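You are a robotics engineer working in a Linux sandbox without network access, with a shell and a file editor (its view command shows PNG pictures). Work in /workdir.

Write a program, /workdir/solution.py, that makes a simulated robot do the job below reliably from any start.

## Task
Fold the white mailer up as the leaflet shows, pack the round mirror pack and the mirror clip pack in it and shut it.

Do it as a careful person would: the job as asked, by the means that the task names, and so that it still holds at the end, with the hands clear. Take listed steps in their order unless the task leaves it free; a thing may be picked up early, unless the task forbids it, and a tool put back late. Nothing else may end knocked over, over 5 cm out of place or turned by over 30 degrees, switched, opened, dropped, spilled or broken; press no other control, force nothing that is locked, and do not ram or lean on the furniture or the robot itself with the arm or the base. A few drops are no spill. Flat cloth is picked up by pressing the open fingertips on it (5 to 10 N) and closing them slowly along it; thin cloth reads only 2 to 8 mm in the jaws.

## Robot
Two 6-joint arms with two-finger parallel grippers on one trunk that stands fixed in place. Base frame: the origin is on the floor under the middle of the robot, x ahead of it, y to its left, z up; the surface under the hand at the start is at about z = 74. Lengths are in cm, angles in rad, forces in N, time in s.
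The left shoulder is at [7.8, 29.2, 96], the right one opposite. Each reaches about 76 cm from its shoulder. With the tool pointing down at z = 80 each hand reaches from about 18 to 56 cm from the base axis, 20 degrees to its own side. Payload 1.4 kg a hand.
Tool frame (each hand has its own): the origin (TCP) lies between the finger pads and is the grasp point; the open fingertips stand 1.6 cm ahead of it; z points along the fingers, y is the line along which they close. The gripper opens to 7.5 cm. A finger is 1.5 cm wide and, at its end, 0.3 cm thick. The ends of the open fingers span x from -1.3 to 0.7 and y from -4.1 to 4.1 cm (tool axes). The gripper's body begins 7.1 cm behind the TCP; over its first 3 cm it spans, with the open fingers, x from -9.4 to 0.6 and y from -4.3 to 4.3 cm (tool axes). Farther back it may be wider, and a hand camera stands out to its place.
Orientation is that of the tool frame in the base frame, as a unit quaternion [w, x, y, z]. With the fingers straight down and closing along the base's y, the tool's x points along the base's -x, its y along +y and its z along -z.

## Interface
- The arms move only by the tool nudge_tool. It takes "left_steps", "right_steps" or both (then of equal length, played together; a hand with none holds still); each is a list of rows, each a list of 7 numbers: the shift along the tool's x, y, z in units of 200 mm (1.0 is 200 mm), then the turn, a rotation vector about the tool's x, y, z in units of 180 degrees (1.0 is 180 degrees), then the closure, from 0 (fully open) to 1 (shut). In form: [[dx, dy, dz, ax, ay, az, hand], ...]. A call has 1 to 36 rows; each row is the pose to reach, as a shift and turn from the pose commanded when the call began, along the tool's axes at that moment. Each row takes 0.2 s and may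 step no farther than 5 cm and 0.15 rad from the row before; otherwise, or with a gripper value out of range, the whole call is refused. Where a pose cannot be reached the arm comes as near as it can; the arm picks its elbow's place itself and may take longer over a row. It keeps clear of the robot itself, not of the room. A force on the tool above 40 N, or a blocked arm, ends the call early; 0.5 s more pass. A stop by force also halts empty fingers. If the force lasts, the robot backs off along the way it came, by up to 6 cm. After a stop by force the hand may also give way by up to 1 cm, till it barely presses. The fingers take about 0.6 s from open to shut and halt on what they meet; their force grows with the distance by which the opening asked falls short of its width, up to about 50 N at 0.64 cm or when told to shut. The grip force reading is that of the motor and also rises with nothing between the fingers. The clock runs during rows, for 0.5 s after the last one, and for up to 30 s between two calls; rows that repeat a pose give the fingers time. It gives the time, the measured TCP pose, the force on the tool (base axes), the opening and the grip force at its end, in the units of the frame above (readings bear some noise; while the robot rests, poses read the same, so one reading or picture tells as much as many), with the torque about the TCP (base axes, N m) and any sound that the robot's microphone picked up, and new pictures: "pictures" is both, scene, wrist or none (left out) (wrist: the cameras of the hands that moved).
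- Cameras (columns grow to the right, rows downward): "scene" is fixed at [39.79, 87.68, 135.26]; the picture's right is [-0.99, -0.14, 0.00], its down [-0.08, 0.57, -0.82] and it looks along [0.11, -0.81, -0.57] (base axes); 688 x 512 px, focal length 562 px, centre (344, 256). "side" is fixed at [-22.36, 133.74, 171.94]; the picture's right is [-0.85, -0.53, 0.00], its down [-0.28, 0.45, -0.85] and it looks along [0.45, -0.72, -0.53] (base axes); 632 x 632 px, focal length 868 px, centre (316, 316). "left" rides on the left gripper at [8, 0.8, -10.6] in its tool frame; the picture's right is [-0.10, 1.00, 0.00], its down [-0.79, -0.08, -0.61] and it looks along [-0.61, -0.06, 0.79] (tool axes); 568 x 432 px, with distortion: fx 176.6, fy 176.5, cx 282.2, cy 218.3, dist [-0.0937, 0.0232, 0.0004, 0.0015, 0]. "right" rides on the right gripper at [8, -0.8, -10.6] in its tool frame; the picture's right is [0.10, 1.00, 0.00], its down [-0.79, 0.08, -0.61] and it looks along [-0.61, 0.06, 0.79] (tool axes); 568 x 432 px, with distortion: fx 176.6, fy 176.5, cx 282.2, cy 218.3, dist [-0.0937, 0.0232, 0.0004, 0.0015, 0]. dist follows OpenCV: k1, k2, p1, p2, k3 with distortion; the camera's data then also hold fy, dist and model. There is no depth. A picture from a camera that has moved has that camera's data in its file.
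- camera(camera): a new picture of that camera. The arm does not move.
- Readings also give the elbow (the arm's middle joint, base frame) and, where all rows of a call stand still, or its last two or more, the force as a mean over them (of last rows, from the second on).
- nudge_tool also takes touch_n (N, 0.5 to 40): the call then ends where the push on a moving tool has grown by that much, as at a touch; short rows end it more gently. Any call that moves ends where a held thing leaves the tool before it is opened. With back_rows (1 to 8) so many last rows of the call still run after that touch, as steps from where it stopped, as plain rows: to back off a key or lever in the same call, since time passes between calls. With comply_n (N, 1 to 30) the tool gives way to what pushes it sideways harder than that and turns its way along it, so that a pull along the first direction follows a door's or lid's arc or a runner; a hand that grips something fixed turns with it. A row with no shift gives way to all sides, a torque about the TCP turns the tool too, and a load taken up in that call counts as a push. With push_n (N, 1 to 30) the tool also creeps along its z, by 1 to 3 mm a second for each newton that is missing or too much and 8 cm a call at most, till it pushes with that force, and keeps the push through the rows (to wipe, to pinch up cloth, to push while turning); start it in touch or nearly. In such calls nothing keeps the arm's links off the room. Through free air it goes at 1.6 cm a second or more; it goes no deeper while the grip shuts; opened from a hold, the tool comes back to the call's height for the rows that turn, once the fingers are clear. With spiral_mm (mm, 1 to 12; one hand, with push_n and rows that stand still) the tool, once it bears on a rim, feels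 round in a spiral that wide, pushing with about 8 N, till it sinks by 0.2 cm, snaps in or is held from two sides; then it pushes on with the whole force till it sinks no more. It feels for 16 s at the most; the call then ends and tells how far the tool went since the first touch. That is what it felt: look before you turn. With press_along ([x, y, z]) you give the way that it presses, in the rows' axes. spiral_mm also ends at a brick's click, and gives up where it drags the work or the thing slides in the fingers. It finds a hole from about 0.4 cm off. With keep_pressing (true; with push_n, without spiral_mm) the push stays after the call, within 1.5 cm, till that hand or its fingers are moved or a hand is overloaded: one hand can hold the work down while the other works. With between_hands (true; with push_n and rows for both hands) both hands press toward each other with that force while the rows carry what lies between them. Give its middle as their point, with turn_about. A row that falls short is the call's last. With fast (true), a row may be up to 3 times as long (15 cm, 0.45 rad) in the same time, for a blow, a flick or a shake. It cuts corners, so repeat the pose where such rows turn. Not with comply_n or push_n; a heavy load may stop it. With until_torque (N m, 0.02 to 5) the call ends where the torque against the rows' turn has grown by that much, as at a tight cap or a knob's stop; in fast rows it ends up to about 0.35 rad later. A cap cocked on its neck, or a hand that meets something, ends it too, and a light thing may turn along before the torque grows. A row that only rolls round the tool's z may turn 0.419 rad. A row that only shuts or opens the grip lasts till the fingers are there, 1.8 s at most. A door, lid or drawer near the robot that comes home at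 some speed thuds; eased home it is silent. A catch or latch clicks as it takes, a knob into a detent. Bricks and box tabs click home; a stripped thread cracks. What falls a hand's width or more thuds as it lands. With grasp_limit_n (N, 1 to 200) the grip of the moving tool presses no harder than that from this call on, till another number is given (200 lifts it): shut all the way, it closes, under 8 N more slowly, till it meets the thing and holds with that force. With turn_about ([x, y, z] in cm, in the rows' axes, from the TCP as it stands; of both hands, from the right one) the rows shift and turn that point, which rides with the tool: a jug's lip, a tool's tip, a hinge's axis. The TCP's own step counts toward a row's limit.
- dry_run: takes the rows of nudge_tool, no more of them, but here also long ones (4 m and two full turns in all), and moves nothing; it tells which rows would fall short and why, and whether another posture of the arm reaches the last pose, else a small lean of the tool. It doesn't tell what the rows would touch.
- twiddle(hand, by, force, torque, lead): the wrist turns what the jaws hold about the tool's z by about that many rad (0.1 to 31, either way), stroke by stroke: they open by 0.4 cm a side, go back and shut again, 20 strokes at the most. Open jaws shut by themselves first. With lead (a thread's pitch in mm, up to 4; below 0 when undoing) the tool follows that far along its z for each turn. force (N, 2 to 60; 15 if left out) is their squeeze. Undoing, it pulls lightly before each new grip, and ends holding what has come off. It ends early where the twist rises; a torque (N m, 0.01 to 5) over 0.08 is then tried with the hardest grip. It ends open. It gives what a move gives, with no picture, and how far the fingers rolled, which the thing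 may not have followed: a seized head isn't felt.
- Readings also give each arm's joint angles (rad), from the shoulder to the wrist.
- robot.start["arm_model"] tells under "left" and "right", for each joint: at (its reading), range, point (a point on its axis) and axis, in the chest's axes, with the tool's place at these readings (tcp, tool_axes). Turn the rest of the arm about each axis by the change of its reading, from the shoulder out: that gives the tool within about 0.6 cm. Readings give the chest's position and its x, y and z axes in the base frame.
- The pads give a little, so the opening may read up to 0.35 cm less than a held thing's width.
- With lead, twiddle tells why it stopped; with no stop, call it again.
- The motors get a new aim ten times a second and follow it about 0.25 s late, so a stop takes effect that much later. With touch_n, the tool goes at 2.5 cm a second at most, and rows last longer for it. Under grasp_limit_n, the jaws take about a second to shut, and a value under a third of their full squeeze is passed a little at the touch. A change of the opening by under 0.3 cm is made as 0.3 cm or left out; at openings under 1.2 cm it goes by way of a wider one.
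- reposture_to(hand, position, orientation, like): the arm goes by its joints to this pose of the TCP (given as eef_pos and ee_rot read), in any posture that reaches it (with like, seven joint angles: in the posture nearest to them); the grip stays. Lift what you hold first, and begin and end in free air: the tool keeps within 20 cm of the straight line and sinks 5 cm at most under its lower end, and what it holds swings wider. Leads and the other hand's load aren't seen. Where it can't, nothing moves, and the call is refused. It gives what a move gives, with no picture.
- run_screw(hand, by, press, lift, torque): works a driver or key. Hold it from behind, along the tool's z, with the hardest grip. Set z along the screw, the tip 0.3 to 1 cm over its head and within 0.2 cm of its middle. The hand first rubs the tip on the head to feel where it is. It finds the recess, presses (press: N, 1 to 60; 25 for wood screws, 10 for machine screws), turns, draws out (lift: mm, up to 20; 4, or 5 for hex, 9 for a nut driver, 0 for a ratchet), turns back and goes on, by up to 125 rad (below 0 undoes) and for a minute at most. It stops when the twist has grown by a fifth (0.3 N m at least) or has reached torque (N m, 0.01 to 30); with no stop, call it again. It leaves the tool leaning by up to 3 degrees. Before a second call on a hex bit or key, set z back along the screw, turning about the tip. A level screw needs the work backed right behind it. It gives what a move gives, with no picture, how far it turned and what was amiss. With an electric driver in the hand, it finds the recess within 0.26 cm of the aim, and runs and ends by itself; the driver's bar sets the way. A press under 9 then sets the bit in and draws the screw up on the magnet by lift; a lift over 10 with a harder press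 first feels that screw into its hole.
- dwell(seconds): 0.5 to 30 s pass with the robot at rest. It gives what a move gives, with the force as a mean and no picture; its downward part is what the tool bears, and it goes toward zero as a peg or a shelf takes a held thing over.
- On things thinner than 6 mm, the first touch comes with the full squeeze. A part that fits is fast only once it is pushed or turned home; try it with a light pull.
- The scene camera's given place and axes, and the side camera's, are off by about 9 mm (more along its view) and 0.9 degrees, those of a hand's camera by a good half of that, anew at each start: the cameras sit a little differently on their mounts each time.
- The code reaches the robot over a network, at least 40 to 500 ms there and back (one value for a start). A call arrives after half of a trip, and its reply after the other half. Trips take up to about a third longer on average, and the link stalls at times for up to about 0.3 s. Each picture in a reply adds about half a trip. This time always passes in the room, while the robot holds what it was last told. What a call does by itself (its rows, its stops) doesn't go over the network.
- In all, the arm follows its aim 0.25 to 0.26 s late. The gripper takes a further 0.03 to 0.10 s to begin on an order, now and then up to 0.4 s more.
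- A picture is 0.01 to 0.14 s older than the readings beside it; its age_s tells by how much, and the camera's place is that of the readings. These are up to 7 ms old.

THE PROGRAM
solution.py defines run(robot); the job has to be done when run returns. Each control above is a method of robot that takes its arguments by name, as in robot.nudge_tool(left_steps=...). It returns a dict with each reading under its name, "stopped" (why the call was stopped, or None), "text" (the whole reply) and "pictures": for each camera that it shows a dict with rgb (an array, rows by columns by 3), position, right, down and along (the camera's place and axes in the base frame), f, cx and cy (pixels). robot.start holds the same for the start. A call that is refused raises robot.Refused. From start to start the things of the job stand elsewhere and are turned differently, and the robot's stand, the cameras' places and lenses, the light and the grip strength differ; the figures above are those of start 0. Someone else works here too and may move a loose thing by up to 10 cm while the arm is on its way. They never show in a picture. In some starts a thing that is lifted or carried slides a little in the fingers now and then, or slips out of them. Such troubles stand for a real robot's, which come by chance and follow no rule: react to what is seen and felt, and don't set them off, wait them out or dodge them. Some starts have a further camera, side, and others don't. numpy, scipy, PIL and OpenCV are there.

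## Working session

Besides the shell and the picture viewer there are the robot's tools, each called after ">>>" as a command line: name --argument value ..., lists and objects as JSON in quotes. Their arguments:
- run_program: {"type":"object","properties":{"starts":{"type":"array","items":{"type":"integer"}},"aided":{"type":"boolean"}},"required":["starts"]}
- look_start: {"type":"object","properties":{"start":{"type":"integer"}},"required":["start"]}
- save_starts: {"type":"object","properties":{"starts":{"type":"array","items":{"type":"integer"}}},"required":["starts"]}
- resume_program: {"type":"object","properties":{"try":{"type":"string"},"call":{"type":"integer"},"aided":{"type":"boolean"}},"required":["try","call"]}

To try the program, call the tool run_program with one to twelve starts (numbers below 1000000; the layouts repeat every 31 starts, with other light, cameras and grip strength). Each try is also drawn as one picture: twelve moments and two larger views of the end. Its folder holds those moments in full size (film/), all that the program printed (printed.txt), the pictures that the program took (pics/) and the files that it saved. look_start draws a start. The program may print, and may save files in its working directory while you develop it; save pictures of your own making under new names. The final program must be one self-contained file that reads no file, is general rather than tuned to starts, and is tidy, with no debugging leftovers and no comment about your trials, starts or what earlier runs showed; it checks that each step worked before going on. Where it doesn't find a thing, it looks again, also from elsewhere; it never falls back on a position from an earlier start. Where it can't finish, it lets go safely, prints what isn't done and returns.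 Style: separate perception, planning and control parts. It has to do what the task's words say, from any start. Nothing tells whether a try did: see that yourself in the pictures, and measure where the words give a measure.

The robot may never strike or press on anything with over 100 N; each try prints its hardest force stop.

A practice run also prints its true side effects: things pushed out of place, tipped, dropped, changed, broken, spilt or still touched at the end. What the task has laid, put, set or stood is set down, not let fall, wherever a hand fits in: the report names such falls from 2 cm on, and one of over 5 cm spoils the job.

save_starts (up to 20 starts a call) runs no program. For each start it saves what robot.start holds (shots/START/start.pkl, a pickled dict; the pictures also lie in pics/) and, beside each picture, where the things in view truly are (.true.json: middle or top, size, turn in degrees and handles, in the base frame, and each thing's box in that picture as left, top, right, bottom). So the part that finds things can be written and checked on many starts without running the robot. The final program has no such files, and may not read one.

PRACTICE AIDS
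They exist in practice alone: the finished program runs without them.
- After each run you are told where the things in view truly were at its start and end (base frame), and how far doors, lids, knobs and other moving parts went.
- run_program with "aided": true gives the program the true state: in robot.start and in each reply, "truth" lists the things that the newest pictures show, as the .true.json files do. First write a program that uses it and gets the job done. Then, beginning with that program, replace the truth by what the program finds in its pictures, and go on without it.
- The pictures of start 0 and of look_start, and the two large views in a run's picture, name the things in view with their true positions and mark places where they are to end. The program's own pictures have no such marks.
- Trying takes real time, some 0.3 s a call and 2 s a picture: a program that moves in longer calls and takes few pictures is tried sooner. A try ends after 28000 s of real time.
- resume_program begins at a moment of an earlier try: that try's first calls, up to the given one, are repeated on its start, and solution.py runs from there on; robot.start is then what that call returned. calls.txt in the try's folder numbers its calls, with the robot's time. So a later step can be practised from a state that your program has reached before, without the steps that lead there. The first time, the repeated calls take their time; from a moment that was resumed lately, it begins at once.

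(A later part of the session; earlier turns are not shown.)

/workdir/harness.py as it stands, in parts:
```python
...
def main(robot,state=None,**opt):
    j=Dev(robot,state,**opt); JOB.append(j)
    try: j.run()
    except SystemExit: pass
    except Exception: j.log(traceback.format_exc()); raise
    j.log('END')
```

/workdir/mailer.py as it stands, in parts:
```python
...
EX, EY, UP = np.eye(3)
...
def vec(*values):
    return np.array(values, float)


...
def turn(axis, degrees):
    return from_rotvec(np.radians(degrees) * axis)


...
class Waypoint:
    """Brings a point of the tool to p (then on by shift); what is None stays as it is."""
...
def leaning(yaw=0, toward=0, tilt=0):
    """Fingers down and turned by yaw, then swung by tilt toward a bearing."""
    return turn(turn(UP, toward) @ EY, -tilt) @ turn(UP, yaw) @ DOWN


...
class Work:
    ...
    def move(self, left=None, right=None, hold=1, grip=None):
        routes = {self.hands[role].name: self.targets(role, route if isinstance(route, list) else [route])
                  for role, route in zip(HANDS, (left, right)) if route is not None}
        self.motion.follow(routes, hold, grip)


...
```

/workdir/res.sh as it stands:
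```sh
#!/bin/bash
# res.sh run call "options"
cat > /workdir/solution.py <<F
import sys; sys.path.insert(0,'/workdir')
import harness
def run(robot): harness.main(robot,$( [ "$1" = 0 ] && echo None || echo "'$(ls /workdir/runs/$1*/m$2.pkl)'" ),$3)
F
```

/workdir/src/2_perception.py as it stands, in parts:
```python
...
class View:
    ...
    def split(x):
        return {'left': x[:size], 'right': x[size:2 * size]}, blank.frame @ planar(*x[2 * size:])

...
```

```bash
cd /workdir && cat harness.py && cat lg.sh && cat x2.py && cat sm.py && cat build.sh && ls runs | tail -30
```

```text
"""dev harness: logs, truth override, dataset, resume"""
import sys; sys.path.insert(0,'/workdir')
import mailer as M
from mailer import *
import pickle,time,traceback,builtins
NAMES={'front wall':'front','back wall':'back','lid':'lid','tuck flap':'tuck'}
for s_ in HANDS:
    for a,b in (('front ear','front ear'),('back ear','back ear'),('lid wing','wing'),('outer wall','outer'),('wall top','top'),('inner wall','inner')): NAMES[f'{s_} {a}']=f'{s_} {b}'
PIV={'left outer':(0,10.83),'right outer':(0,-10.83),'front':(-6.65,0),'back':(6.65,0)}
SH={c:''.join(w[0] for w in c.split()) for c in CREASES}; SH.update({'left top':'lt','right top':'rt','tuck':'tk'})
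def show(m,fresh=CREASES): return '(%.1f %.1f %.1f) '%(*m.frame[:2,3],heading_of(m.frame))+' '.join(f'{SH[c]}={m[c]:.0f}' for c in fresh if fresh is not CREASES or abs(m[c])>1.5)
def changed(a,b): return [c for c in CREASES if abs(a[c]-b[c])>2.5]
class Rec:
    def __init__(s,robot): s.robot=robot; s.start=robot.start; s.Refused=robot.Refused; s.n=0; s.truth={}; s.pics={}; s.last=robot.start; s.seen(robot.start); s.f=open('log.txt','w')
    def log(s,*a):
        np.set_printoptions(precision=2,suppress=True,linewidth=200); s.f.write(f'[{s.n} {s.last["t"]:.0f}] '+' '.join(map(str,a))+'\n'); s.f.flush()
    def seen(s,r):
        for x in r.get('truth') or []: s.truth[NAMES.get(x['name'].replace('white mailer ',''),x['name'])]=x
        s.pics.update(r.get('pictures') or {})
    def __getattr__(s,k):
        if k.startswith('__'): raise AttributeError(k)
        def f(**a):
            s.n+=1
            try: r=getattr(s.robot,k)(**a)
            except s.Refused as e: s.log('REFUSED',k,e); raise
            if 't' in r and 'left_eef_pos' in r: s.last=r
            s.seen(r)
            for l in r['text'].splitlines():
                if l.startswith('heard') or 'reach' in l or 'left the' in l: s.log('  !',l[:200])
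            if r.get('stopped'): s.log('  STOP',r['stopped'][:200])
            return r
        return f
class Dev(Job):
    use_truth=False; stop_at=None; verbose=None; deep=None; current=''; inside=False; steps=999; cams=('side','scene')
    def __init__(s,robot,state=None,**opt):
        s.rec=Rec(robot); s.aided=bool(robot.start.get('truth')); s.true=None; s.k=0; s.__dict__.update(opt); M.print=lambda *a:(s.rec.log('PRINT',*a),builtins.print(*a))
        if state is None: super().__init__(s.rec)
        else:
            d=pickle.load(open(state,'rb')); s.motion=Motion.__new__(Motion); s.motion.__dict__.update(d.pop('motion')); s.motion.robot=s.rec; [h.__dict__.setdefault('doubt',0.0) for h in s.motion.hands.values()]; s.rec.n=d.pop('n'); st=d.pop('stages'); s.latched=set(opt.get('latched',())); s.__dict__.update(d); s.stages=[(a,getattr(s,b)) for a,b in st]
        s.log=s.rec.log
    def mark(s,tag=''):
        d={k:v for k,v in s.__dict__.items() if k not in('rec','log','first_views','motion','stages','use_truth','stop_at','verbose','deep','steps','aided','cams','no_look','split','after','joints')}; d['motion']={k:v for k,v in s.motion.__dict__.items() if k!='robot'}
        d['stages']=[(a,b.__name__) for a,b in s.stages]; d['n']=s.rec.n; pickle.dump(d,open(f'm{s.rec.n}.pkl','wb'))
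    def truth(s,cams=None,outcome={}):
        if not s.aided: return None
        for c in (s.cams if cams is None else cams):
            if c in s.rec.start['pictures'] or c=='scene' or s.__dict__.get('has_side'): s.rec.camera(camera=c)
        t=s.rec.truth; m=t.get('white mailer'); old=s.true
        if m is None: return old
        A=[(0,0)]+[v for k,v in PIV.items() if k in t]; P=[m['centre'][:2]]+[t[k]['pivot'][:2] for k in PIV if k in t]; a=np.radians(m['yaw']+90); A=np.array(A); P=np.array(P)
        if len(A)>2: a0=A-A.mean(0); p0=P-P.mean(0); a=np.arctan2((a0[:,0]*p0[:,1]-a0[:,1]*p0[:,0]).sum(),(a0*p0).sum())
        a=np.degrees(a); c=P.mean(0)-turn(UP,a)[:2,:2]@A.mean(0); ang={c_:(t[c_]['now'] if c_ in t else outcome.get(c_,old[c_] if old else 0.)) for c_ in CREASES}
        fresh=[c_ for c_ in CREASES if c_ in t]; Rm=turn(UP,a)
        def slope(k): v=Rm.T@np.array(t[k]['axis'])*SIGN[k.split()[0]]; return v
        for wall,sg in (('front',-1),('back',1)):
            ks=[k for k in (f'left {wall} ear',f'right {wall} ear') if k in t]
            if wall not in t and ks: v=slope(ks[0]); ang[wall]=np.degrees(np.arctan2(sg*v[2],v[0])); fresh.append(wall)
        ks=[k for k in ('left wing','right wing') if k in t]
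        if 'lid' not in t and ks: v=slope(ks[0]); ang['lid']=wrap(np.degrees(np.arctan2(v[2],v[0]))-ang['back']); fresh.append('lid')
        s.true=Mailer(s.__dict__.get('C',np.eye(4))@planar(*c,a,74),ang); s.tilt=m['tilt']; s.fresh=fresh; return s.true
    def record(s,kind,views,**extra):
        s.k+=1; V=[dict(picture={**v.picture,'rgb':cv2.imencode('.png',v.picture['rgb'])[1]},camera=v.camera.copy(),solids=v.solids) for v in views]; extra['edge']=s.edge
        pickle.dump(dict(kind=kind,views=V,true=s.true,fresh=getattr(s,'fresh',[]),mailer=s.mailer,**extra),open(f'{kind}{s.rec.n:04d}.pkl','wb'))
    def survey(s):
        s.has_side='side' in s.rec.start['pictures']; t0=time.time(); super().survey(); s.rec.truth={}; t=s.truth(); s.C=s.mailer.frame@inverse(t.frame) if t else np.eye(4); s.log('SURVEY',show(s.mailer),'z %.2f edge %.1f'%(s.table,s.edge),'true',t and show(t),'%.0fs'%(time.time()-t0)); s.mark()
    def observe(s,views,outcome):
        t=s.truth(outcome=outcome); s.record('look',views,outcome=outcome); before=s.mailer; t0=time.time()
        ok=super().observe(views,outcome); m=s.mailer; o=[show(m,changed(before,m)) if ok else 'LOST']
        if t:
            E=inverse(t.frame)@m.frame; bad=[f'{SH[c]}={t[c]:.0f}' for c in s.fresh if abs(m[c]-t[c])>4.5 and c[-3:] not in('top','ner')]+[f'{h[0]}bend={b:.0f}' for h in HANDS for a,b in [[x[h+' top']+x[h+' inner'] for x in (m,t)]] if abs(a-b)>5 and h+' top' in s.fresh]
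            if np.linalg.norm(E[:2,3])>0.35 or abs(heading_of(E))>1: bad.append('off(%.1f %.1f %.1f)'%(*E[:2,3],heading_of(E)))
            if s.tilt: bad.append('TILT %d'%s.tilt)
            if bad: o+=['| TRUE',*bad]
        s.log('  ',*o,'%.0fs'%(time.time()-t0) if time.time()-t0>6 else ''); s.mark(); return ok
    def look(s,*a,**k):
        if s.steps<=0 and s.__dict__.get('no_look'): raise SystemExit
        if s.__dict__.pop('skip',False): return
        s.rec.truth={}; super().look(*a,**k)
    def attempt(s,name,action):
        if s.stop_at and s.stop_at in name: raise SystemExit
        s.steps-=1; s.current=name
        if s.steps<0: raise SystemExit
        s.log('==',name,s.tries[name] or ''); s.inside=True; r=super().attempt(name,action); s.inside=False; return r
    def see_pack(s,pack,views):
        s.record('pack',views,pack=pack,truth=s.rec.truth.get(pack.name)); r=super().see_pack(pack,views); t=s.rec.truth.get(pack.name)
        s.log('  pack',pack.name[:6],*((s.packs[pack][:3,3],round(heading_of(s.packs[pack])%180)) if r else ('NOT SEEN',)),*(('true',apply(s.C,t['centre']),t['yaw']%180,t['tilt']) if t else ())); return r
_init=View.__init__
def init(s,picture,camera,solids): _init(s,picture,camera,solids); s.picture=picture; s.solids=solids
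View.__init__=init
_cal=M.calibrate
def cal(arms,sightings,blank):
    r=_cal(arms,sightings,blank); JOB[0].log('calibration',len(sightings),'median %.2f p75 %.2f max %.2f last %.2f'%(np.median(r[1]),np.percentile(r[1],75),max(r[1]),r[1][-1])); return r
M.calibrate=cal
_edge=M.find_table_edge
def edge_(views,blank):
    JOB[0].record('edge',views); JOB[0].log('lines',*[step_lines(v,blank) for v in views]); return _edge(views,blank)
M.find_table_edge=edge_
_move=Work.move
def move(s,left=None,right=None,hold=1,grip=None):
    j=JOB[0] if JOB else None
    if j and j.__dict__.get('split') and j.verbose in j.current and j.inside and isinstance(left,list) and len(left)>=j.split and (right is None or isinstance(right,list) and len(right)==len(left)):
        for i in range(len(left)): move(s,left[i],right and right[i],hold if i==len(left)-1 else 0,grip)
        return
    try: _move(s,left,right,hold,grip)
    finally:
        j=JOB[0] if JOB else None
        if j and j.verbose and j.verbose in j.current and j.inside and s.motion.robot.n>j.__dict__.get('after',0):
            o=[]
            for role,r in zip(HANDS,(left,right)):
                if r is not None:
                    h=s.hands[role]; F=(s.flip@inverse(s.frame))[:3,:3]@np.array(j.rec.last[h.name+'_wrist_force']); tip=s.tip(role); rot=np.degrees(to_rotvec(s.local(h.pose)[:3,:3]@s.aim(role)[:3,:3].T))
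                    o+=[role[0],tip.round(1),'err',(tip-apply(s.aim(role),TIP)).round(1),*(('rot',rot.round()) if np.abs(rot).max()>1.5 else ()),'F',F.round(),'o',h.opening,*(('q',np.degrees(h.q).round(),) if j.__dict__.get('joints') else ())]
                elif np.abs(s.hands[role].target.wrench).max()>3: o+=['('+role[0],s.tip(role).round(1),((s.flip@inverse(s.frame))[:3,:3]@np.array(j.rec.last[s.hands[role].name+'_wrist_force'])).round(),')']
            if j.deep:
                keep=j.true; j.rec.truth={}; t=j.truth(j.deep); o+=['>>',show(t,[c for c in j.fresh if abs(t[c]-keep[c])>0.5])[0 if gap(t.frame,keep.frame)[0]>0.15 or gap(t.frame,keep.frame)[1]>0.01 else show(t,[]).index(')')+1:]]
            j.log('    .',*o)
Work.move=move; JOB=[]
def load(path):
    d=pickle.load(open(path,'rb')); d['V']=lambda: [View({**v['picture'],'rgb':cv2.imdecode(v['picture']['rgb'],1)},v['camera'].copy(),v['solids']) for v in d['views']]; return d
def main(robot,state=None,**opt):
    j=Dev(robot,state,**opt); JOB.append(j)
    try: j.run()
    except SystemExit: pass
    except Exception: j.log(traceback.format_exc()); raise
    j.log('END')
#!/bin/bash
# lg.sh [n-th last run] [width] 
d=$(ls -d /workdir/runs/* | tail -${1:-1} | head -1); echo $d; cat $d/log.txt | cut -c1-${2:-200}
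import sys; sys.path.insert(0,'/workdir')
import harness, mailer as M, inspect
from mailer import *
def variant(fn,*pairs):
    src=inspect.getsource(fn)
    for a,b in pairs:
        assert a in src,a; src=src.replace(a,b)
    exec(src,M.__dict__)
import sys,re,glob
# compact log: step -> result
for run in sys.argv[1:]:
  for d in sorted(glob.glob(f'/workdir/runs/{run}*')):
    out=[]
    for l in open(d+'/log.txt'):
        m=re.match(r'\[(\d+) (\d+)\] (.*)',l.rstrip())
        if not m: out.append(l.rstrip()[:150]); continue
        t=m[3].strip()
        if t.startswith('pack ') and 'NOT' not in t or t.startswith('! stopped'): continue
        t=t.replace('the ','').replace('mirror ','').replace('; commanded pose is now measured one','').replace('! heard: click, click','CLICK').replace('stopped in ','').replace('lfe=90 lbe=90 lo=90 lt=90 li=90','L').replace('rfe=90 rbe=90 ro=90 rt=90 ri=90','R').replace('moving mailer for','mv').replace('(readings are from after stop)','')
        t=re.sub(r'\((-?\d+\.\d) (-?\d+\.\d) (-?\d+\.\d)\)',lambda k:'(%.0f %.0f %.0f)'%tuple(map(float,k.groups())) if not t[:k.start()].endswith('off') else k[0],t)
        out.append(f'\n{m[1]} '+t[3:] if t.startswith('==') else t[:160])
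    print('#####',d[14:],' '.join(out).replace(' \n',' ; '))
#!/bin/bash
cd /workdir; cat src/[1-9]_*.py > mailer.py
103_start51
104_start51
105_start2
105_start3
105_start4
105_start5
105_start6
105_start9
106_start3
107_start3
108_start3
109_start9
110_start9
111_start11
111_start12
111_start14
111_start15
111_start16
111_start17
112_start15
113_start12
114_start17
115_start17
116_start0
116_start11
116_start13
116_start19
116_start29
116_start8
117_start0
```

```bash
cd /workdir && ./lg.sh 1 230 | cut -c1-230 | head -120
```

```text
/workdir/runs/117_start0
[315 906] == closing the left wall 
[318 914]     . r [-0.3 -5.1  0.2] err [-0.3 -0.1  0.2] F [ 1.  1. 18.] o 0.0 >>  
[321 919]     . l [-0.1 21.3  3.2] err [ 0.1 -0.1  0.1] F [1. 1. 3.] o 5.49 (r [-0.3 -5.1  0.2] [ 0. -0. 20.] ) >>  
[324 924]     . l [-0.2 15.4  7.1] err [-0.  -0.6  0.3] F [ 4.  2. -2.] o 5.49 (r [-0.3 -5.1  0.2] [-0.  0. 19.] ) >>  f=89 b=83 lfe=88 lbe=86 lo=71
[327 928]     . l [-0.4 11.5  7.4] err [-0.1 -0.5  0.2] F [ 2.  4. -2.] o 6.08 (r [-0.3 -5.1  0.2] [ 1.  1. 20.] ) >>  lfe=90 lbe=90 lo=90 lt=11 li=29
[330 931]     . l [-0.5  9.9  7.1] err [-0.3 -1.2  0.4] rot [-3.  0. -1.] F [-5.  4.  3.] o 6.36 (r [-0.3 -5.1  0.2] [ 0. -0. 20.] ) >>  lt=27 li=35
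[333 934]     . l [-0.5  9.2  6.2] err [-0.3 -1.   0.1] rot [-2.  0. -1.] F [-5.  3.  4.] o 6.38 (r [-0.3 -5.1  0.2] [ 1. -0. 20.] ) >>  lt=45
[336 937]     . l [-0.6  8.5  5.5] err [-0.2 -0.3 -0.2] F [-3.  5.  3.] o 5.24 (r [-0.3 -5.2  0.2] [ 0. -1. 20.] ) >>  lt=59 li=40
[339 939]     . l [-0.5  8.5  4.6] err [-0.1  0.3  0.4] F [-6.  8.  6.] o 4.79 (r [-0.3 -5.2  0.2] [ 1.  1. 20.] ) >>  lt=72 li=49
[340 942]   ! stopped in row 3 (left hand): the held thing left the tool; the commanded pose is now the measured one
[340 942]   STOP stopped in row 3 (left hand): the held thing left the tool; the commanded pose is now the measured one
[343 944]     . l [-0.4  9.1  3.4] err [0.  0.2 0.5] F [-0.  1. -0.] o 3.67 (r [-0.3 -5.2  0.2] [-0. -0. 19.] ) >>  b=84 lw=17 lt=84 li=58
[344 947]   ! stopped in row 5 (left hand): the held thing left the tool; the commanded pose is now the measured one
[344 947]   STOP stopped in row 5 (left hand): the held thing left the tool; the commanded pose is now the measured one
[347 948]     . l [-0.3  9.8  3. ] err [ 0.2 -0.1  0.5] F [-0.  0. -1.] o 2.27 (r [-0.3 -5.2  0.2] [ 0.  1. 19.] ) >>  lo=89 lt=92 li=70
[351 960]     . l [-0.2  9.4  1.3] err [ 0.1 -0.7  0.4] F [-0.  0.  4.] o 3.36 (r [-0.3 -5.2  0.2] [ 0. -0. 21.] ) >>  lw=9 lt=91 li=67
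[354 966]     . l [-0.1 10.5  1.3] err [ 0.2 -0.   0.4] F [ 7. -4.  0.] o 0.87 (r [-0.3 -5.2  0.2] [ 1.  0. 20.] ) >>  b=84 lw=12 lo=90 lt=69 li=111 l=-30
[358 971]     . l [-0.3 10.9  1.1] err [0.  0.4 0.2] F [ 2. -6. 10.] o 0.92 (r [-0.3 -5.2  0.2] [-0.  0. 20.] ) >>  lt=71 li=110
[361 973]     . l [-0.6 11.2  0.4] err [-0.3  0.7 -0.5] F [ 0. -4.  7.] o 1.29 (r [-0.3 -5.2  0.2] [ 1.  1. 19.] ) >>  lt=75 li=105
[364 978]     . l [-0.6 11.2  0.3] err [-0.3  0.7 -0.1] F [-1. -4. 20.] o 1.29 (r [-0.2 -5.2  0.2] [ 1.  0. 20.] ) >>  lt=77 li=104
[367 983]     . l [-0.2 10.   9.6] err [-0.2 -0.2  0.1] F [-2.  2. -3.] o 2.97 (r [-0.2 -5.2  0.2] [-0. -0. 20.] ) >>  lw=16 li=102 l=-31
[370 988]     . l [-0.2  9.9  9.8] err [-0.2 -0.3  0.3] F [-1.  1. -2.] o 0.0 (r [-0.2 -5.2  0.2] [-0.  1. 20.] ) >>  
[371 993]   ! heard: click, click
[373 993]     . l [-1.5  9.4  3.8] err [-1.5 -0.8 -3.3] rot [-1.  3.  0.] F [ 1. -3.  7.] o 0.0 (r [-0.2 -5.2  0.2] [ 1.  0. 21.] ) >>  b=87 lt=80 li=99
[376 996]     . l [-0.5  9.3 11.3] err [-0.5 -0.9  0.2] rot [-2.  0.  0.] F [-0. -0. -2.] o 0.0 (r [-0.2 -5.2  0.2] [-1. -0. 20.] ) >>  b=88
[379 1000]     . r [ 0.  -4.5 10.1] err [0.  0.5 0.1] F [-2. -1. -2.] o 0.0 >>  
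[379 1000] END
```

```bash
cd /workdir && sed -n '/closing the left/,$p' runs/116_start0/log.txt | cut -c1-220 | head -50; ls runs/116_start0 | head -80 | tr '\n' ' '; cat runs/116_start0/calls.txt | sed -n 312,340p | cut -c1-200
```

```text
[315 904] == closing the left wall 
[336 976]    (40.4 -0.2 1.0) lfe=88 lo=51 lt=56 li=55 
[336 976] == closing the left wall 1
[356 1044]    (40.4 -0.3 0.9)  
[356 1044] == closing the left wall 2
[376 1112]    (40.5 -0.3 0.7)  
[376 1112] == closing the left wall 3
[396 1180]    (40.5 -0.2 0.5)  
[396 1180] == righting the front wall 1
[406 1199]    (40.8 -0.1 -0.0) li=54 
[406 1199] == righting the front wall 2
[416 1218]    (41.2 -0.1 -1.1)  
[416 1218] == righting the front wall 3
[426 1236]    (41.7 -0.2 -1.4)  
[427 1241] == moving the mailer for tray 
[437 1261]    (40.4 0.2 -0.2)  
[437 1261] == righting the front wall 4
[447 1279]    (40.7 0.3 -1.5)  
[447 1279] == closing the left wall 4
[467 1346]    (40.8 0.4 -1.7) b=92 lbe=85 lw=16 li=58 
[467 1346] == closing the left wall 5
[487 1413]    (40.8 0.4 -2.0)  
[487 1413] == closing the left wall 6
[487 1413] PRINT Gave up (closing the left wall failed 6 times). Not done: folding the tray, packing, shutting the lid.
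[491 1423] END
calls.txt edge0041.pkl film film.png log.txt look0083.pkl look0098.pkl look0109.pkl look0120.pkl look0128.pkl look0140.pkl look0155.pkl look0167.pkl look0176.pkl look0188.pkl look0200.pkl look0211.pkl look0219.pkl look0229.pkl look0240.pkl look0250.pkl look0261.pkl look0273.pkl look0284.pkl look0294.pkl look0305.pkl look0315.pkl look0336.pkl look0356.pkl look0376.pkl look0396.pkl look0406.pkl look0416.pkl look0426.pkl look0437.pkl look0447.pkl look0467.pkl look0487.pkl m109.pkl m120.pkl m128.pkl m140.pkl m155.pkl m167.pkl m176.pkl m188.pkl m200.pkl m211.pkl m219.pkl m229.pkl m240.pkl m250.pkl m261.pkl m273.pkl m284.pkl m294.pkl m305.pkl m315.pkl m336.pkl m356.pkl m376.pkl m396.pkl m406.pkl m416.pkl m426.pkl m437.pkl m44.pkl m447.pkl m467.pkl m487.pkl m83.pkl m98.pkl pack0046.pkl pack0051.pkl pack0060.pkl pack0063.pkl pack0068.pkl pack0077.pkl pics printed.txt 312 904.9 s camera
313 905.4 s camera
314 905.9 s camera
315 906.4 s camera
316 914.5 s nudge_tool
317 918.6 s nudge_tool
318 926.7 s nudge_tool
319 929.4 s nudge_tool
320 938.2 s dwell
321 940.5 s nudge_tool
322 944.8 s nudge_tool
323 946.6 s dwell
324 948.9 s nudge_tool
325 950.4 s nudge_tool
326 954.1 s nudge_tool
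327 958.1 s nudge_tool
328 961.8 s nudge_tool
329 965.9 s nudge_tool
330 968.3 s nudge_tool
331 971.2 s nudge_tool
332 975.9 s nudge_tool
333 976.2 s camera
334 976.7 s camera
335 977.2 s camera
336 977.7 s camera
337 986.8 s nudge_tool
338 990.5 s nudge_tool
339 997.0 s nudge_tool
340 1005.9 s dwell
```

```bash
cd /workdir && ./res.sh 116_start0 336 "steps=1,verbose='closing',deep=('side','scene'),split=4,no_look=True,skip=True" && cat solution.py
```

```text
import sys; sys.path.insert(0,'/workdir')
import harness
def run(robot): harness.main(robot,'/workdir/runs/116_start0/m336.pkl',steps=1,verbose='closing',deep=('side','scene'),split=4,no_look=True,skip=True)
```

>>> resume_program --try "116_start0" --call 336 --aided true

```text
start 0: the program ran to its end; ended at 1059 s after 53 calls; force stops 0; side effects: none; picture: runs/118_start0/film.png
truly, at the start (base frame, cm): white mailer middle [41.4, 7.1, 74.1], turned -116.0 degrees; round mirror pack middle [49.8, 44.1, 75.0], turned -132.0 degrees; white mailer inside top [41.8, 7.0, 74.3], turned -116.0 degrees; mirror clip pack middle [52.3, -24.6, 75.0], turned 171.0 degrees; white mailer right wall top middle [33.5, -8.9, 74.1], turned to 0.0 degrees (shut 90.0, open 0.0); white mailer right inner wall middle [31.9, -12.2, 74.1], turned to 0.0 degrees (shut 90.0, open 0.0); white mailer right outer wall middle [35.1, -5.6, 74.1], turned to 0.0 degrees (shut 90.0, open 0.0); white mailer right front ear middle [26.6, -0.6, 74.1], turned to -0.0 degrees (shut 90.0, open 0.0); white mailer right back ear middle [44.3, -9.3, 74.1], turned to 0.0 degrees (shut 90.0, open 0.0); white mailer front wall middle [32.5, 11.6, 74.1], turned to 0.0 degrees (shut 90.0, open 0.0); white mailer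 left front ear middle [38.5, 23.6, 74.1], turned to -0.0 degrees (shut 90.0, open 0.0); white mailer back wall middle [50.4, 2.7, 74.1], turned to -0.0 degrees (shut 90.0, open 0.0); white mailer right lid wing middle [53.9, -12.7, 74.1], turned to 0.0 degrees (shut 90.0, open 0.0); white mailer left outer wall middle [47.7, 19.9, 74.1], turned to 0.0 degrees (shut 90.0, open 0.0); white mailer left wall top middle [49.3, 23.2, 74.1], turned to 0.0 degrees (shut 90.0, open 0.0); white mailer lid middle [59.2, -1.7, 74.1], turned to 0.0 degrees (shut 90.0, open 0.0)
truly, at the end (base frame, cm): white mailer middle [40.9, 0.2, 74.1], turned -89.0 degrees; round mirror pack middle [41.7, 43.8, 75.0], turned -109.0 degrees; white mailer inside top [41.3, 0.2, 74.3], turned -89.0 degrees; mirror clip pack middle [37.2, -42.9, 75.0], turned -158.0 degrees; white mailer left inner wall middle [40.7, 12.0, 81.0], turned to 67.3 degrees (shut 90.0, open 0.0); white mailer left wall top middle [40.6, 15.2, 79.7], turned to 44.2 degrees (shut 90.0, open 0.0); white mailer left front ear middle [36.9, 10.8, 77.5], turned to 85.7 degrees (shut 90.0, open 0.0); white mailer right front ear middle [37.3, -10.8, 77.5], turned to 82.7 degrees (shut 90.0, open 0.0); white mailer right back ear middle [44.8, -10.7, 77.4], turned to 81.9 degrees (shut 90.0, open 0.0); white mailer left back ear middle [44.4, 10.9, 77.4], turned to 86.8 degrees (shut 90.0, open 0.0); white mailer left lid wing middle [50.2, 12.5, 86.9], turned to 18.1 degrees (shut 90.0, open 0.0); white mailer left outer wall middle [40.7, 13.1, 76.8], turned to 51.4 degrees (shut 90.0, open 0.0); white mailer lid middle [51.0, 0.4, 86.4], turned to -30.6 degrees (shut 90.0, open 0.0); white mailer back wall middle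 [47.6, 0.3, 77.5], turned to 89.4 degrees (shut 90.0, open 0.0); white mailer right lid wing middle [51.3, -11.8, 86.5], turned to 0.0 degrees (shut 90.0, open 0.0); white mailer front wall middle [34.2, 0.1, 77.5], turned to 88.0 degrees (shut 90.0, open 0.0)
truly, parts that move: white mailer right wall top turns from 90 (shut) to 0 (open) degrees: 0 at the start, 0 to 0.1 on the way, 0.1 at the end; white mailer right inner wall turns from 90 (shut) to 0 (open) degrees: 0 at the start, -0.1 to 0 on the way, -0.1 at the end; white mailer right outer wall turns from 90 (shut) to 0 (open) degrees: 0 at the start, 0 to 0.4 on the way, 0.2 at the end; white mailer right front ear turns from 90 (shut) to 0 (open) degrees: -0 at the start, -0 to 82.8 on the way, 82.7 at the end; white mailer right back ear turns from 90 (shut) to 0 (open) degrees: 0 at the start, 0 to 82 on the way, 81.9 at the end; white mailer front wall turns from 90 (shut) to 0 (open) degrees: 0 at the start, 0 to 89.4 on the way, 88 at the end; white mailer left front ear turns from 90 (shut) to 0 (open) degrees: -0 at the start, -0 to 90 on the way, 85.7 at the end; white mailer back wall turns from 90 (shut) to 0 (open) degrees: -0 at the start, -0 to 91.9 on the way, 89.4 at the end
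```

```bash
cd /workdir && ./lg.sh 1 200; ls $(ls -d runs/* | tail -1)/pics | tr '\n' ' '
```

```text
/workdir/runs/118_start0
[336 978] == closing the left wall 1
[339 985]     . r [-0.3 -5.   0.2] err [-0.3  0.   0.2] F [ 2.  2. 18.] o 0.0 >>  
[342 990]     . l [-0.  16.2  6.1] err [ 0.2  0.1 -0.1] F [ 1. -0.  3.] o 7.39 (r [-0.3 -5.   0.2] [ 1.  0. 19.] ) >>  
[345 995]     . l [-0.8  9.7  5.5] err [-0.6 -0.5 -0.6] F [-5.  2.  2.] o 6.22 (r [-0.3 -5.   0.2] [ 1.  1. 18.] ) >>  b=86 lfe=88 lbe=87 lo=68 lt=45 li=67
[348 998]     . l [-0.9  8.6  5.1] err [-0.5 -0.3 -0.7] F [-5.  3.  2.] o 5.21 (r [-0.3 -5.   0.2] [ 1.  0. 19.] ) >>  lfe=90 lbe=89 lo=89 li=66
[351 1000]     . l [-0.8  8.5  3.8] err [-0.4  0.2 -0.3] F [-6.  6.  4.] o 4.84 (r [-0.3 -5.   0.2] [ 1.  1. 19.] ) >>  lbe=90 lo=90 lt=52 li=76
[354 1003]     . l [-0.7  9.   2.9] err [-0.3  0.1 -0.1] F [-5.  4.  2.] o 3.64 (r [-0.3 -5.   0.2] [ 1.  1. 19.] ) >>  lfe=89 lbe=89 lo=87 lt=60 li=89
[357 1006]     . l [-0.6  9.7  2.4] err [-0.2 -0.1 -0.1] F [-5.  4.  2.] o 2.18 (r [-0.2 -5.1  0.2] [ 1.  1. 19.] ) >>  b=85 lw=17 lo=89 lt=65 li=100
[361 1018]     . l [-0.2  9.6  1.3] err [ 0.1 -0.5  0.4] F [-0. -1.  4.] o 3.42 (r [-0.2 -5.1  0.2] [ 0.  2. 20.] ) >>  lw=11 lt=63 li=98
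[364 1023]     . l [-0.1 10.5  1.1] err [ 0.2 -0.   0.2] F [ 5. -5.  1.] o 0.87 (r [-0.2 -5.1  0.2] [ 1.  0. 18.] ) >>  b=83 lw=12 lo=90 lt=68 li=112
[368 1028]     . l [-0.3 11.   0.9] err [ 0.   0.5 -0. ] F [ 2. -8.  9.] o 0.9 (r [-0.2 -5.1  0.2] [ 1.  1. 18.] ) >>  
[371 1031]     . l [-0.5 11.2  0.5] err [-0.2  0.7 -0.4] F [-0. -7.  7.] o 1.32 (r [-0.2 -5.   0.2] [ 0. -0. 17.] ) >>  lt=69 li=111
[374 1035]     . l [-0.7 11.4  0.2] err [-0.4  0.9 -0.2] rot [2. 1. 0.] F [-1. -7. 20.] o 1.29 (r [-0.2 -5.   0.2] [ 0.  0. 18.] ) >>  
[377 1040]     . l [-0.1  9.7  9.7] err [-0.1 -0.5  0.2] F [-1.  0. -2.] o 2.97 (r [-0.2 -5.1  0.2] [-0.  0. 19.] ) >>  lfe=86 lbe=82 lw=18 lo=52 lt=44 li=67
[380 1045]     . l [-0.1  9.7  9.9] err [-0.1 -0.5  0.4] F [-1.  0. -2.] o 0.0 (r [-0.2 -5.1  0.2] [-1.  1. 19.] ) >>  
[383 1050]     . l [-0.2  7.4  6.3] err [-0.2 -2.8 -0.8] rot [-6.  1.  0.] F [ 1. -3. 16.] o 0.0 (r [-0.2 -5.1  0.2] [-1.  0. 19.] ) >>  b=92 lfe=88 lbe=126 lo=75 li=72
[386 1054]     . l [-0.3  9.2 11.4] err [-0.3 -1.   0.3] rot [-2.  0.  0.] F [-2. -0. -2.] o 0.0 (r [-0.2 -5.1  0.2] [-0.  0. 19.] ) >>  b=89 lfe=86 lbe=87 lo=52 li=67
[389 1058]     . r [ 0.1 -4.5 10.4] err [0.1 0.5 0.4] F [-0. -0. -3.] o 0.0 >>  
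[389 1058] END
389_scene.json 389_scene.png 391_side.json 391_side.png 392_scene.json 392_scene.png 394_side.json 394_side.png 395_scene.json 395_scene.png 397_side.json 397_side.png 398_scene.json 398_scene.png 400_side.json 400_side.png 401_scene.json 401_scene.png 403_side.json 403_side.png 404_scene.json 404_scene.png 406_side.json 406_side.png 407_scene.json 407_scene.png 409_side.json 409_side.png 410_scene.json 410_scene.png 413_side.json 413_side.png 414_scene.json 414_scene.png 416_side.json 416_side.png 417_scene.json 417_scene.png 420_side.json 420_side.png 421_scene.json 421_scene.png 423_side.json 423_side.png 424_scene.json 424_scene.png 426_side.json 426_side.png 427_scene.json 427_scene.png 429_side.json 429_side.png 430_scene.json 430_scene.png 432_side.json 432_side.png 433_scene.json 433_scene.png 435_side.json 435_side.png 436_scene.json 436_scene.png 438_side.json 438_side.png 439_scene.json 439_scene.png 441_side.json 441_side.png 442_scene.json 442_scene.png 
```

```bash
cd /workdir && sed -n '/raising the left wall/,/closing the left wall 1/p' runs/116_start0/log.txt | cut -c1-220 | head -30; for r in 116_start11 116_start29 116_start8; do echo $r; sed -n '/raising the left wall/,/packing/p' runs/$r/log.txt | cut -c1-150 | grep -v '^\[[0-9 ]*\]   ! stopped' | head -50; done
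```

```text
[273 780] == raising the left wall 
[284 824]    (40.2 0.3 -0.2) lo=50 lt=3 li=17 
[284 824] == righting the back wall 
[294 844]    (40.3 0.1 0.6) b=90 lo=28 
[294 844] == raising the left wall 1
[305 886]    (40.3 0.0 0.4) b=86 lo=50 
[305 886] == righting the front wall 
[315 904]    (40.4 -0.3 1.0) f=89 lo=38 
[315 904] == closing the left wall 
[336 976]    (40.4 -0.2 1.0) lfe=88 lo=51 lt=56 li=55 
[336 976] == closing the left wall 1
116_start11
[234 696] == raising the left wall 
[245 740]    (40.0 1.5 -0.3) lo=50 li=21 
[245 740] == righting the back wall 
[255 759]    (40.0 1.3 0.1) b=91 lo=39 
[255 759] == righting the front wall 
[265 778]    (40.0 1.2 0.4) f=89 
[265 778] == closing the left wall 
[275 824]   ! heard: click, click
[286 850]    (40.0 1.3 0.1) lfe=90 lbe=90 lo=90 lt=90 li=90 
[286 850] == lifting the right wall 
[300 886]    (40.3 1.5 0.2) ri=11 
[300 886] == raising the right wall 
[311 930]    (40.3 1.5 0.2) ro=51 ri=19 
[311 930] == closing the right wall 
[315 955]   STOP stopped in row 4 (right hand): the held thing left the tool; the commanded pose is now the measured one
[322 978]   ! heard: click, click
[335 1006]    (40.4 1.4 0.2) rfe=90 rbe=90 ro=90 rt=90 ri=90 
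[335 1006] == pressing the side walls home 
[343 1021]    (40.3 1.3 0.1)  
[345 1025]   pack round  [34.71 47.32 74.  ] 160 true [34.86 47.1  75.  ] 70.0 0
[347 1030] == packing the round mirror pack 
116_start29
[278 751] == raising the left wall 
[289 793]    (40.1 -0.0 -0.5) lo=49 lt=3 li=19 
[289 793] == righting the back wall 
[299 810]    (40.0 -0.2 -0.3) b=90 lo=38 li=16 
[299 810] == righting the front wall 
[309 826]    (40.0 -0.3 -0.1) f=89 
[309 826] == closing the left wall 
[330 894]    (40.1 -0.1 -0.3) b=86 lo=90 lt=90 li=90 | TRUE lfe=90 lbe=90 
[330 894] == closing the left wall 1
[340 931]   ! heard: click, click
[350 953]    (40.1 0.1 -0.6) b=90 lfe=90 lbe=90 
[350 953] == lifting the right wall 
[362 982]    (40.1 -0.0 -0.5) ri=8 
[362 982] == raising the right wall 
[373 1024]    (40.2 0.0 -0.5) rfe=87 ro=50 ri=19 
[373 1024] == closing the right wall 
[377 1046]   STOP stopped in row 4 (right hand): the held thing left the tool; the commanded pose is now the measured one
[384 1067]   ! heard: click, click
[397 1094]    (40.4 -0.3 -0.6) rfe=90 rbe=90 ro=90 rt=90 ri=90 
[397 1094] == pressing the side walls home 
[405 1106]    (40.4 -0.3 -0.7)  
[407 1110]   pack round  [37.3  45.21 74.01] 71 true [37.3  44.87 75.01] 160.0 0
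[409 1114] == packing the round mirror pack 
116_start8
[276 716] == raising the left wall 
[287 757]    (40.2 0.2 -0.4) lo=49 lt=3 li=20 
[287 757] == righting the back wall 
[297 774]    (40.3 -0.0 -0.3) b=91 lo=39 li=16 
[297 774] == righting the front wall 
[307 789]    (40.2 -0.2 -0.1) f=90 
[307 789] == closing the left wall 
[317 831]   ! heard: click, click
[328 855]    (40.3 -0.1 -0.3) lfe=90 lbe=90 lo=90 lt=90 li=90 
[328 855] == lifting the right wall 
[340 884]    (40.4 -0.3 0.0) ri=12 
[340 884] == raising the right wall 
[351 924]    (40.4 -0.3 0.0) rfe=88 ro=50 ri=20 
[351 924] == closing the right wall 
[355 947]   STOP stopped in row 4 (right hand): the held thing left the tool; the commanded pose is now the measured one
[362 967]   ! heard: click, click
[375 993]    (40.5 -0.4 -0.2) rbe=90 ro=90 rt=90 ri=90 
[375 993] == pressing the side walls home 
[383 1006]    (40.6 -0.4 -0.2)  
[385 1009]   pack round  [37.24 43.76 74.01] 161 true [37.46 43.61 75.01] 160.0 0
[387 1013] == packing the round mirror pack 
```

```bash
cd /workdir && python mont.py 2 900 runs/118_start0/pics/41[67]_s*.png runs/118_start0/pics/40[67]_s*.png 2>&1 | tail -1; ls runs/118_start0/pics/41[67]_s*.png; cat mont.py
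```

```text
runs/118_start0/pics/416_side.png
runs/118_start0/pics/417_scene.png
import sys,glob
from PIL import Image, ImageDraw
def mont(files,out,cols=4,w=400,crop=None):
    ims=[]
    for f in files:
        im=Image.open(f).convert('RGB')
        if crop: im=im.crop(crop)
        im=im.resize((w,int(w*im.height/im.width)),Image.LANCZOS); ImageDraw.Draw(im).text((3,3),f.split('/')[-1][:-4],fill=(255,255,0)); ims.append(im)
    h=max(i.height for i in ims); W=Image.new('RGB',(w*min(cols,len(ims)),h*((len(ims)+cols-1)//cols)))
    for k,im in enumerate(ims): W.paste(im,((k%cols)*w,(k//cols)*h))
    W.save(out)
if __name__=='__main__':
    a=sys.argv[1:]; cols=int(a[0]); w=int(a[1]); crop=None; a=a[2:]
    if ',' in a[0]: crop=tuple(map(int,a[0].split(','))); a=a[1:]
    mont(a,'/workdir/v/m.png',cols,w,crop)
```

```bash
cd /workdir && python - <<'E'
from PIL import Image
fs=[('runs/118_start0/pics/416_side.png',(200,150,480,430)),('runs/118_start0/pics/417_scene.png',(200,150,480,430)),('runs/118_start0/pics/406_side.png',(200,150,480,430)),('runs/118_start0/pics/407_scene.png',(200,150,480,430))]
W=Image.new('RGB',(1200,1200))
for k,(f,c) in enumerate(fs): W.paste(Image.open(f).convert('RGB').crop(c).resize((600,600),Image.LANCZOS),(k%2*600,k//2*600))
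W.save('v/m.png')
E
```

```text
(no output)
```

View /workdir/v/m.png

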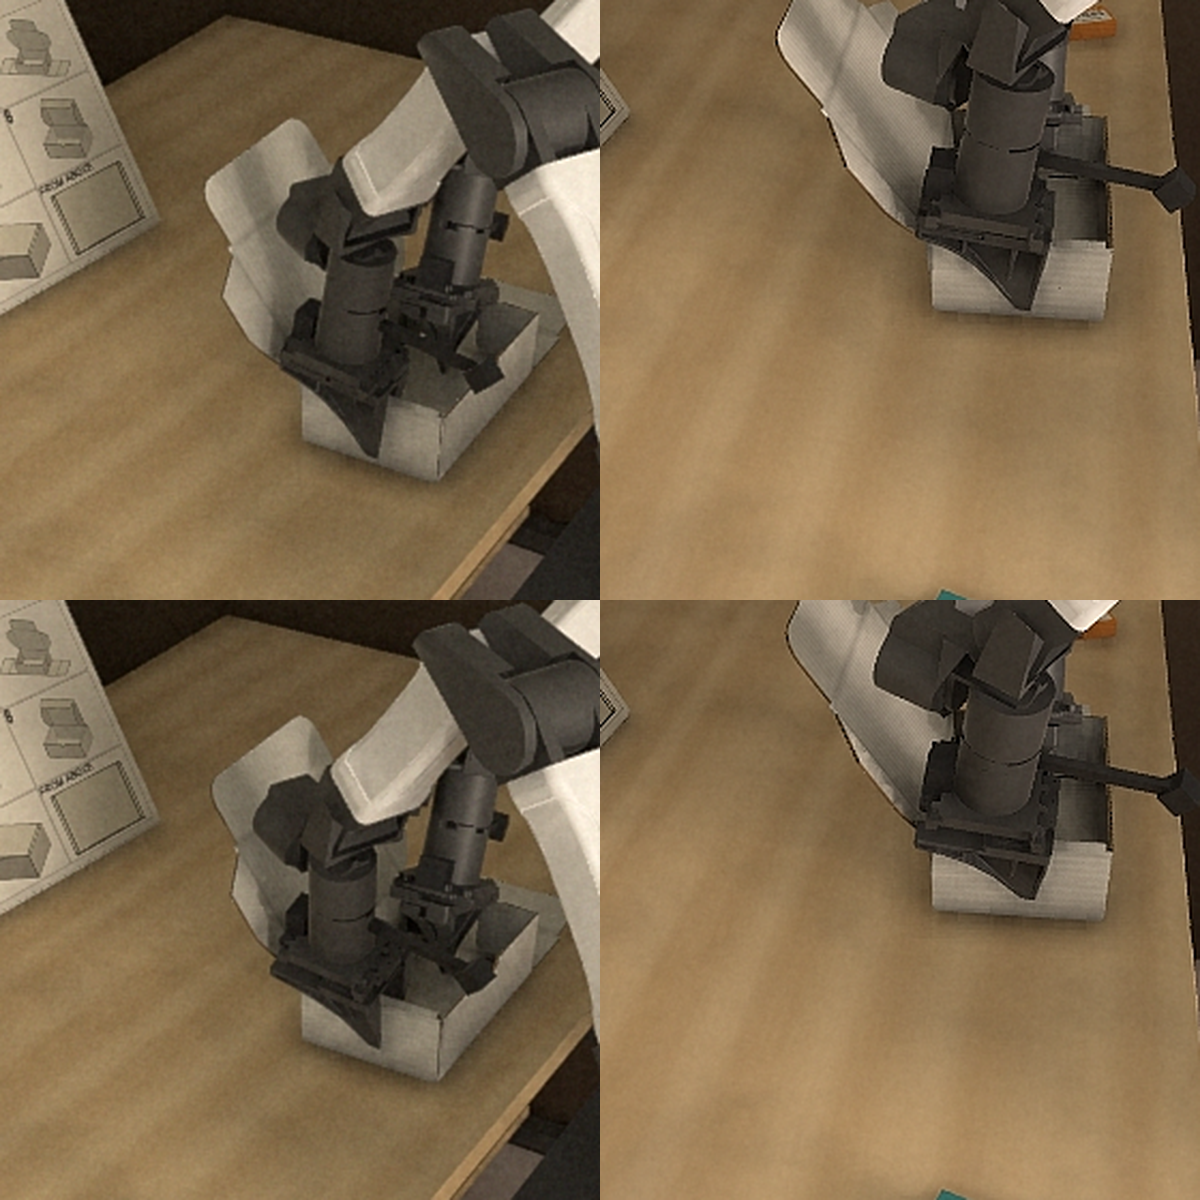

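```bash
cd /workdir && cat > solution.py <<'E'
import sys; sys.path.insert(0,'/workdir')
import harness, mailer as M
from mailer import *
def seat(work,tries):
    R=turn(EY,16)@leaning(0,-90,2)
    work.move([Waypoint(vec(-5,10.2,3),R,2.6,speed=0.8)])
    work.move([Waypoint(vec(-5,10.5,2.3),opening=1.2,rows=8)])
    work.move([Waypoint(vec(-5,10.5,1.6),speed=0.3)])
    work.move([Waypoint(vec(-5,10.5,1.2),speed=0.3)])
    work.move([Waypoint(force=-8*UP,speed=0.7)])
    work.move([Waypoint(force=-18*UP,speed=0.7)])
    work.move([Waypoint(opening=0,force=-18*UP,speed=0.7)],hold=6,grip=8)
    work.move([Waypoint(opening=0,force=-18*UP,speed=0.7)],hold=6,grip=25)
    work.move([Waypoint(opening=1.3,force=-18*UP,speed=0.7)],hold=4)
    work.move([Waypoint(opening=3,speed=1),Waypoint(vec(-3,10.2,9.5),speed=1.5)])
    raise SystemExit
M.seat_side_wall=seat
def run(robot): harness.main(robot,'/workdir/runs/116_start0/m336.pkl',steps=1,verbose='closing',deep=('side','scene'),no_look=True,skip=True)
E
```

```text
(no output)
```

>>> resume_program --try "116_start0" --call 336 --aided true

```text
start 0: the program ran to its end; ended at 1042 s after 42 calls; force stops 0; side effects: mailer is still touched; picture: runs/119_start0/film.png
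truly, at the start (base frame, cm): white mailer middle [41.4, 7.1, 74.1], turned -116.0 degrees; round mirror pack middle [49.8, 44.1, 75.0], turned -132.0 degrees; white mailer inside top [41.8, 7.0, 74.3], turned -116.0 degrees; mirror clip pack middle [52.3, -24.6, 75.0], turned 171.0 degrees; white mailer right wall top middle [33.5, -8.9, 74.1], turned to 0.0 degrees (shut 90.0, open 0.0); white mailer right inner wall middle [31.9, -12.2, 74.1], turned to 0.0 degrees (shut 90.0, open 0.0); white mailer right outer wall middle [35.1, -5.6, 74.1], turned to 0.0 degrees (shut 90.0, open 0.0); white mailer right front ear middle [26.6, -0.6, 74.1], turned to -0.0 degrees (shut 90.0, open 0.0); white mailer right back ear middle [44.3, -9.3, 74.1], turned to 0.0 degrees (shut 90.0, open 0.0); white mailer front wall middle [32.5, 11.6, 74.1], turned to 0.0 degrees (shut 90.0, open 0.0); white mailer left front ear middle [38.5, 23.6, 74.1], turned to -0.0 degrees (shut 90.0, open 0.0); white mailer back wall middle [50.4, 2.7, 74.1], turned to -0.0 degrees (shut 90.0, open 0.0); white mailer right lid wing middle [53.9, -12.7, 74.1], turned to 0.0 degrees (shut 90.0, open 0.0); white mailer left outer wall middle [47.7, 19.9, 74.1], turned to 0.0 degrees (shut 90.0, open 0.0); white mailer left wall top middle [49.3, 23.2, 74.1], turned to 0.0 degrees (shut 90.0, open 0.0); white mailer lid middle [59.2, -1.7, 74.1], turned to 0.0 degrees (shut 90.0, open 0.0)
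truly, at the end (base frame, cm): white mailer middle [40.9, 0.1, 74.1], turned -89.0 degrees; round mirror pack middle [41.7, 43.8, 75.0], turned -109.0 degrees; white mailer inside top [41.3, 0.1, 74.3], turned -89.0 degrees; mirror clip pack middle [37.2, -42.9, 75.0], turned -158.0 degrees; white mailer left inner wall middle [40.6, 11.8, 81.1], turned to 66.5 degrees (shut 90.0, open 0.0); white mailer right front ear middle [37.4, -10.9, 77.5], turned to 82.7 degrees (shut 90.0, open 0.0); white mailer right back ear middle [45.2, -10.7, 77.7], turned to 81.9 degrees (shut 90.0, open 0.0); white mailer left wall top middle [40.6, 15.0, 79.8], turned to 44.2 degrees (shut 90.0, open 0.0); white mailer left front ear middle [36.9, 10.7, 77.5], turned to 85.8 degrees (shut 90.0, open 0.0); white mailer right outer wall middle [41.2, -14.1, 74.2], turned to 0.1 degrees (shut 90.0, open 0.0); white mailer front wall middle [34.2, -0.1, 77.5], turned to 88.2 degrees (shut 90.0, open 0.0); white mailer back wall middle [47.9, 0.2, 77.5], turned to 83.6 degrees (shut 90.0, open 0.0); white mailer left outer wall middle [40.6, 13.0, 76.8], turned to 51.6 degrees (shut 90.0, open 0.0); white mailer left back ear middle [44.7, 11.1, 77.7], turned to 82.3 degrees (shut 90.0, open 0.0); white mailer right wall top middle [41.3, -17.8, 74.2], turned to 0.1 degrees (shut 90.0, open 0.0); white mailer left lid wing middle [51.6, 12.4, 86.4], turned to 15.4 degrees (shut 90.0, open 0.0)
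truly, parts that move: white mailer right wall top turns from 90 (shut) to 0 (open) degrees: 0 at the start, 0 to 0.1 on the way, 0.1 at the end; white mailer right inner wall turns from 90 (shut) to 0 (open) degrees: 0 at the start, -0.1 to 0 on the way, -0.1 at the end; white mailer right outer wall turns from 90 (shut) to 0 (open) degrees: 0 at the start, 0 to 0.1 on the way, 0.1 at the end; white mailer right front ear turns from 90 (shut) to 0 (open) degrees: -0 at the start, -0 to 82.7 on the way, 82.7 at the end; white mailer right back ear turns from 90 (shut) to 0 (open) degrees: 0 at the start, 0 to 82 on the way, 81.9 at the end; white mailer front wall turns from 90 (shut) to 0 (open) degrees: 0 at the start, 0 to 88.4 on the way, 88.2 at the end; white mailer left front ear turns from 90 (shut) to 0 (open) degrees: -0 at the start, -0 to 89.8 on the way, 85.8 at the end; white mailer back wall turns from 90 (shut) to 0 (open) degrees: -0 at the start, -0 to 86.4 on the way, 83.6 at the end
```

```bash
cd /workdir && ./lg.sh 1 200; ls $(ls -d runs/* | tail -1)/pics | grep png | tr '\n' ' '
```

```text
/workdir/runs/119_start0
[336 978] == closing the left wall 1
[339 985]     . r [-0.3 -5.   0.2] err [-0.3 -0.   0.2] F [ 2.  1. 18.] o 0.0 >>  
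[342 990]     . l [-0.1 16.2  6.1] err [ 0.1  0.1 -0.1] F [ 1. -0.  2.] o 7.39 (r [-0.3 -5.   0.2] [ 0. -0. 20.] ) >>  
[345 998]     . l [-0.6  9.7  2.6] err [-0.2 -0.1  0. ] F [-5.  4.  2.] o 2.21 (r [-0.3 -5.   0.2] [ 1.  1. 19.] ) >>  b=85 lfe=90 lbe=90 lo=89 lt=65 li=99
[349 1010]     . l [-3.7  9.6  3.1] err [ 1.3 -0.6  0.1] rot [-2. -3. -0.] F [-5.  3.  1.] o 2.6 (r [-0.3 -5.1  0.2] [ 0.  1. 19.] ) >>  b=82 lt=60 li=98
[352 1014]     . l [-4.2 10.4  2.7] err [ 0.8 -0.1  0.4] F [ 2. -2.  6.] o 1.23 (r [-0.3 -5.1  0.2] [-0. -0. 18.] ) >>  b=83 lo=90 lt=64 li=112
[355 1016]     . l [-4.4 10.4  1.9] err [ 0.6 -0.1  0.3] F [ 1. -0.  3.] o 1.23 (r [-0.3 -5.1  0.2] [ 1.  0. 20.] ) >>  lt=66 li=110
[356 1019]   ! stopped in row 1 (left hand): the held thing left the tool; the commanded pose is now the measured one
[356 1019]   STOP stopped in row 1 (left hand): the held thing left the tool; the commanded pose is now the measured one
[360 1021]     . l [-4.4 10.4  1.9] err [ 0.6 -0.1  0.7] F [ 1. -1.  7.] o 1.23 (r [-0.2 -5.2  0.2] [ 0.  0. 20.] ) >>  lt=69 li=108
[363 1024]     . l [-4.2 10.4  1.6] err [ 0.8 -0.1  0.4] rot [-1. -2. -0.] F [ 1. -2. 15.] o 1.23 (r [-0.2 -5.2  0.2] [ 1.  0. 20.] ) >>  lt=70
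[366 1027]     . l [-4.1 10.4  1.4] err [ 0.9 -0.1  0.2] rot [-0. -2. -0.] F [-6.  1. 23.] o 1.23 (r [-0.2 -5.2  0.2] [ 1.  1. 21.] ) >>  lbe=90
[369 1030]     . l [-4.1 10.5  1.3] err [ 0.9 -0.   0.1] rot [-0. -2. -1.] F [-2. -1. 24.] o 1.09 (r [-0.2 -5.2  0.2] [ 0.  1. 20.] ) >>  lbe=90 li=108
[372 1034]     . l [-4.  10.5  1.3] err [ 1.  -0.   0.1] rot [-0. -3. -1.] F [-1. -1. 24.] o 1.04 (r [-0.2 -5.2  0.2] [ 0.  0. 21.] ) >>  
[375 1037]     . l [-3.3 10.6  0.9] err [ 1.7  0.1 -0.3] rot [ 1. -5. -1.] F [-7.  1. 23.] o 1.32 (r [-0.2 -5.2  0.2] [ 0.  1. 21.] ) >>  lbe=90 lt=69
[378 1041]     . l [-3.  10.   9.7] err [ 0.  -0.2  0.2] F [-1. -0. -2.] o 2.97 (r [-0.2 -5.2  0.2] [ 1.  1. 20.] ) >>  lfe=86 lbe=82 lw=15 lo=52 lt=44 li=66 l=-32
[378 1041] END
390_scene.png 392_side.png 393_scene.png 395_side.png 396_scene.png 398_side.png 399_scene.png 402_side.png 403_scene.png 405_side.png 406_scene.png 408_side.png 409_scene.png 413_side.png 414_scene.png 416_side.png 417_scene.png 419_side.png 420_scene.png 422_side.png 423_scene.png 425_side.png 426_scene.png 428_side.png 429_scene.png 431_side.png 432_scene.png 
```

```bash
cd /workdir && cat > crop.py <<'E'
import sys
from PIL import Image
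c=tuple(map(int,sys.argv[1].split(','))); fs=sys.argv[2:]; w=600; h=int(w*(c[3]-c[1])/(c[2]-c[0]))
W=Image.new('RGB',(w*min(2,len(fs)),h*((len(fs)+1)//2)))
for k,f in enumerate(fs): W.paste(Image.open(f).convert('RGB').crop(c).resize((w,h),Image.LANCZOS).point(lambda v:int(255*(v/255)**0.65)),(k%2*w,k//2*h))
W.save('/workdir/v/m.png')
E
python crop.py 290,190,450,320 runs/119_start0/pics/420_scene.png runs/119_start0/pics/409_scene.png
```

```text
(no output)
```

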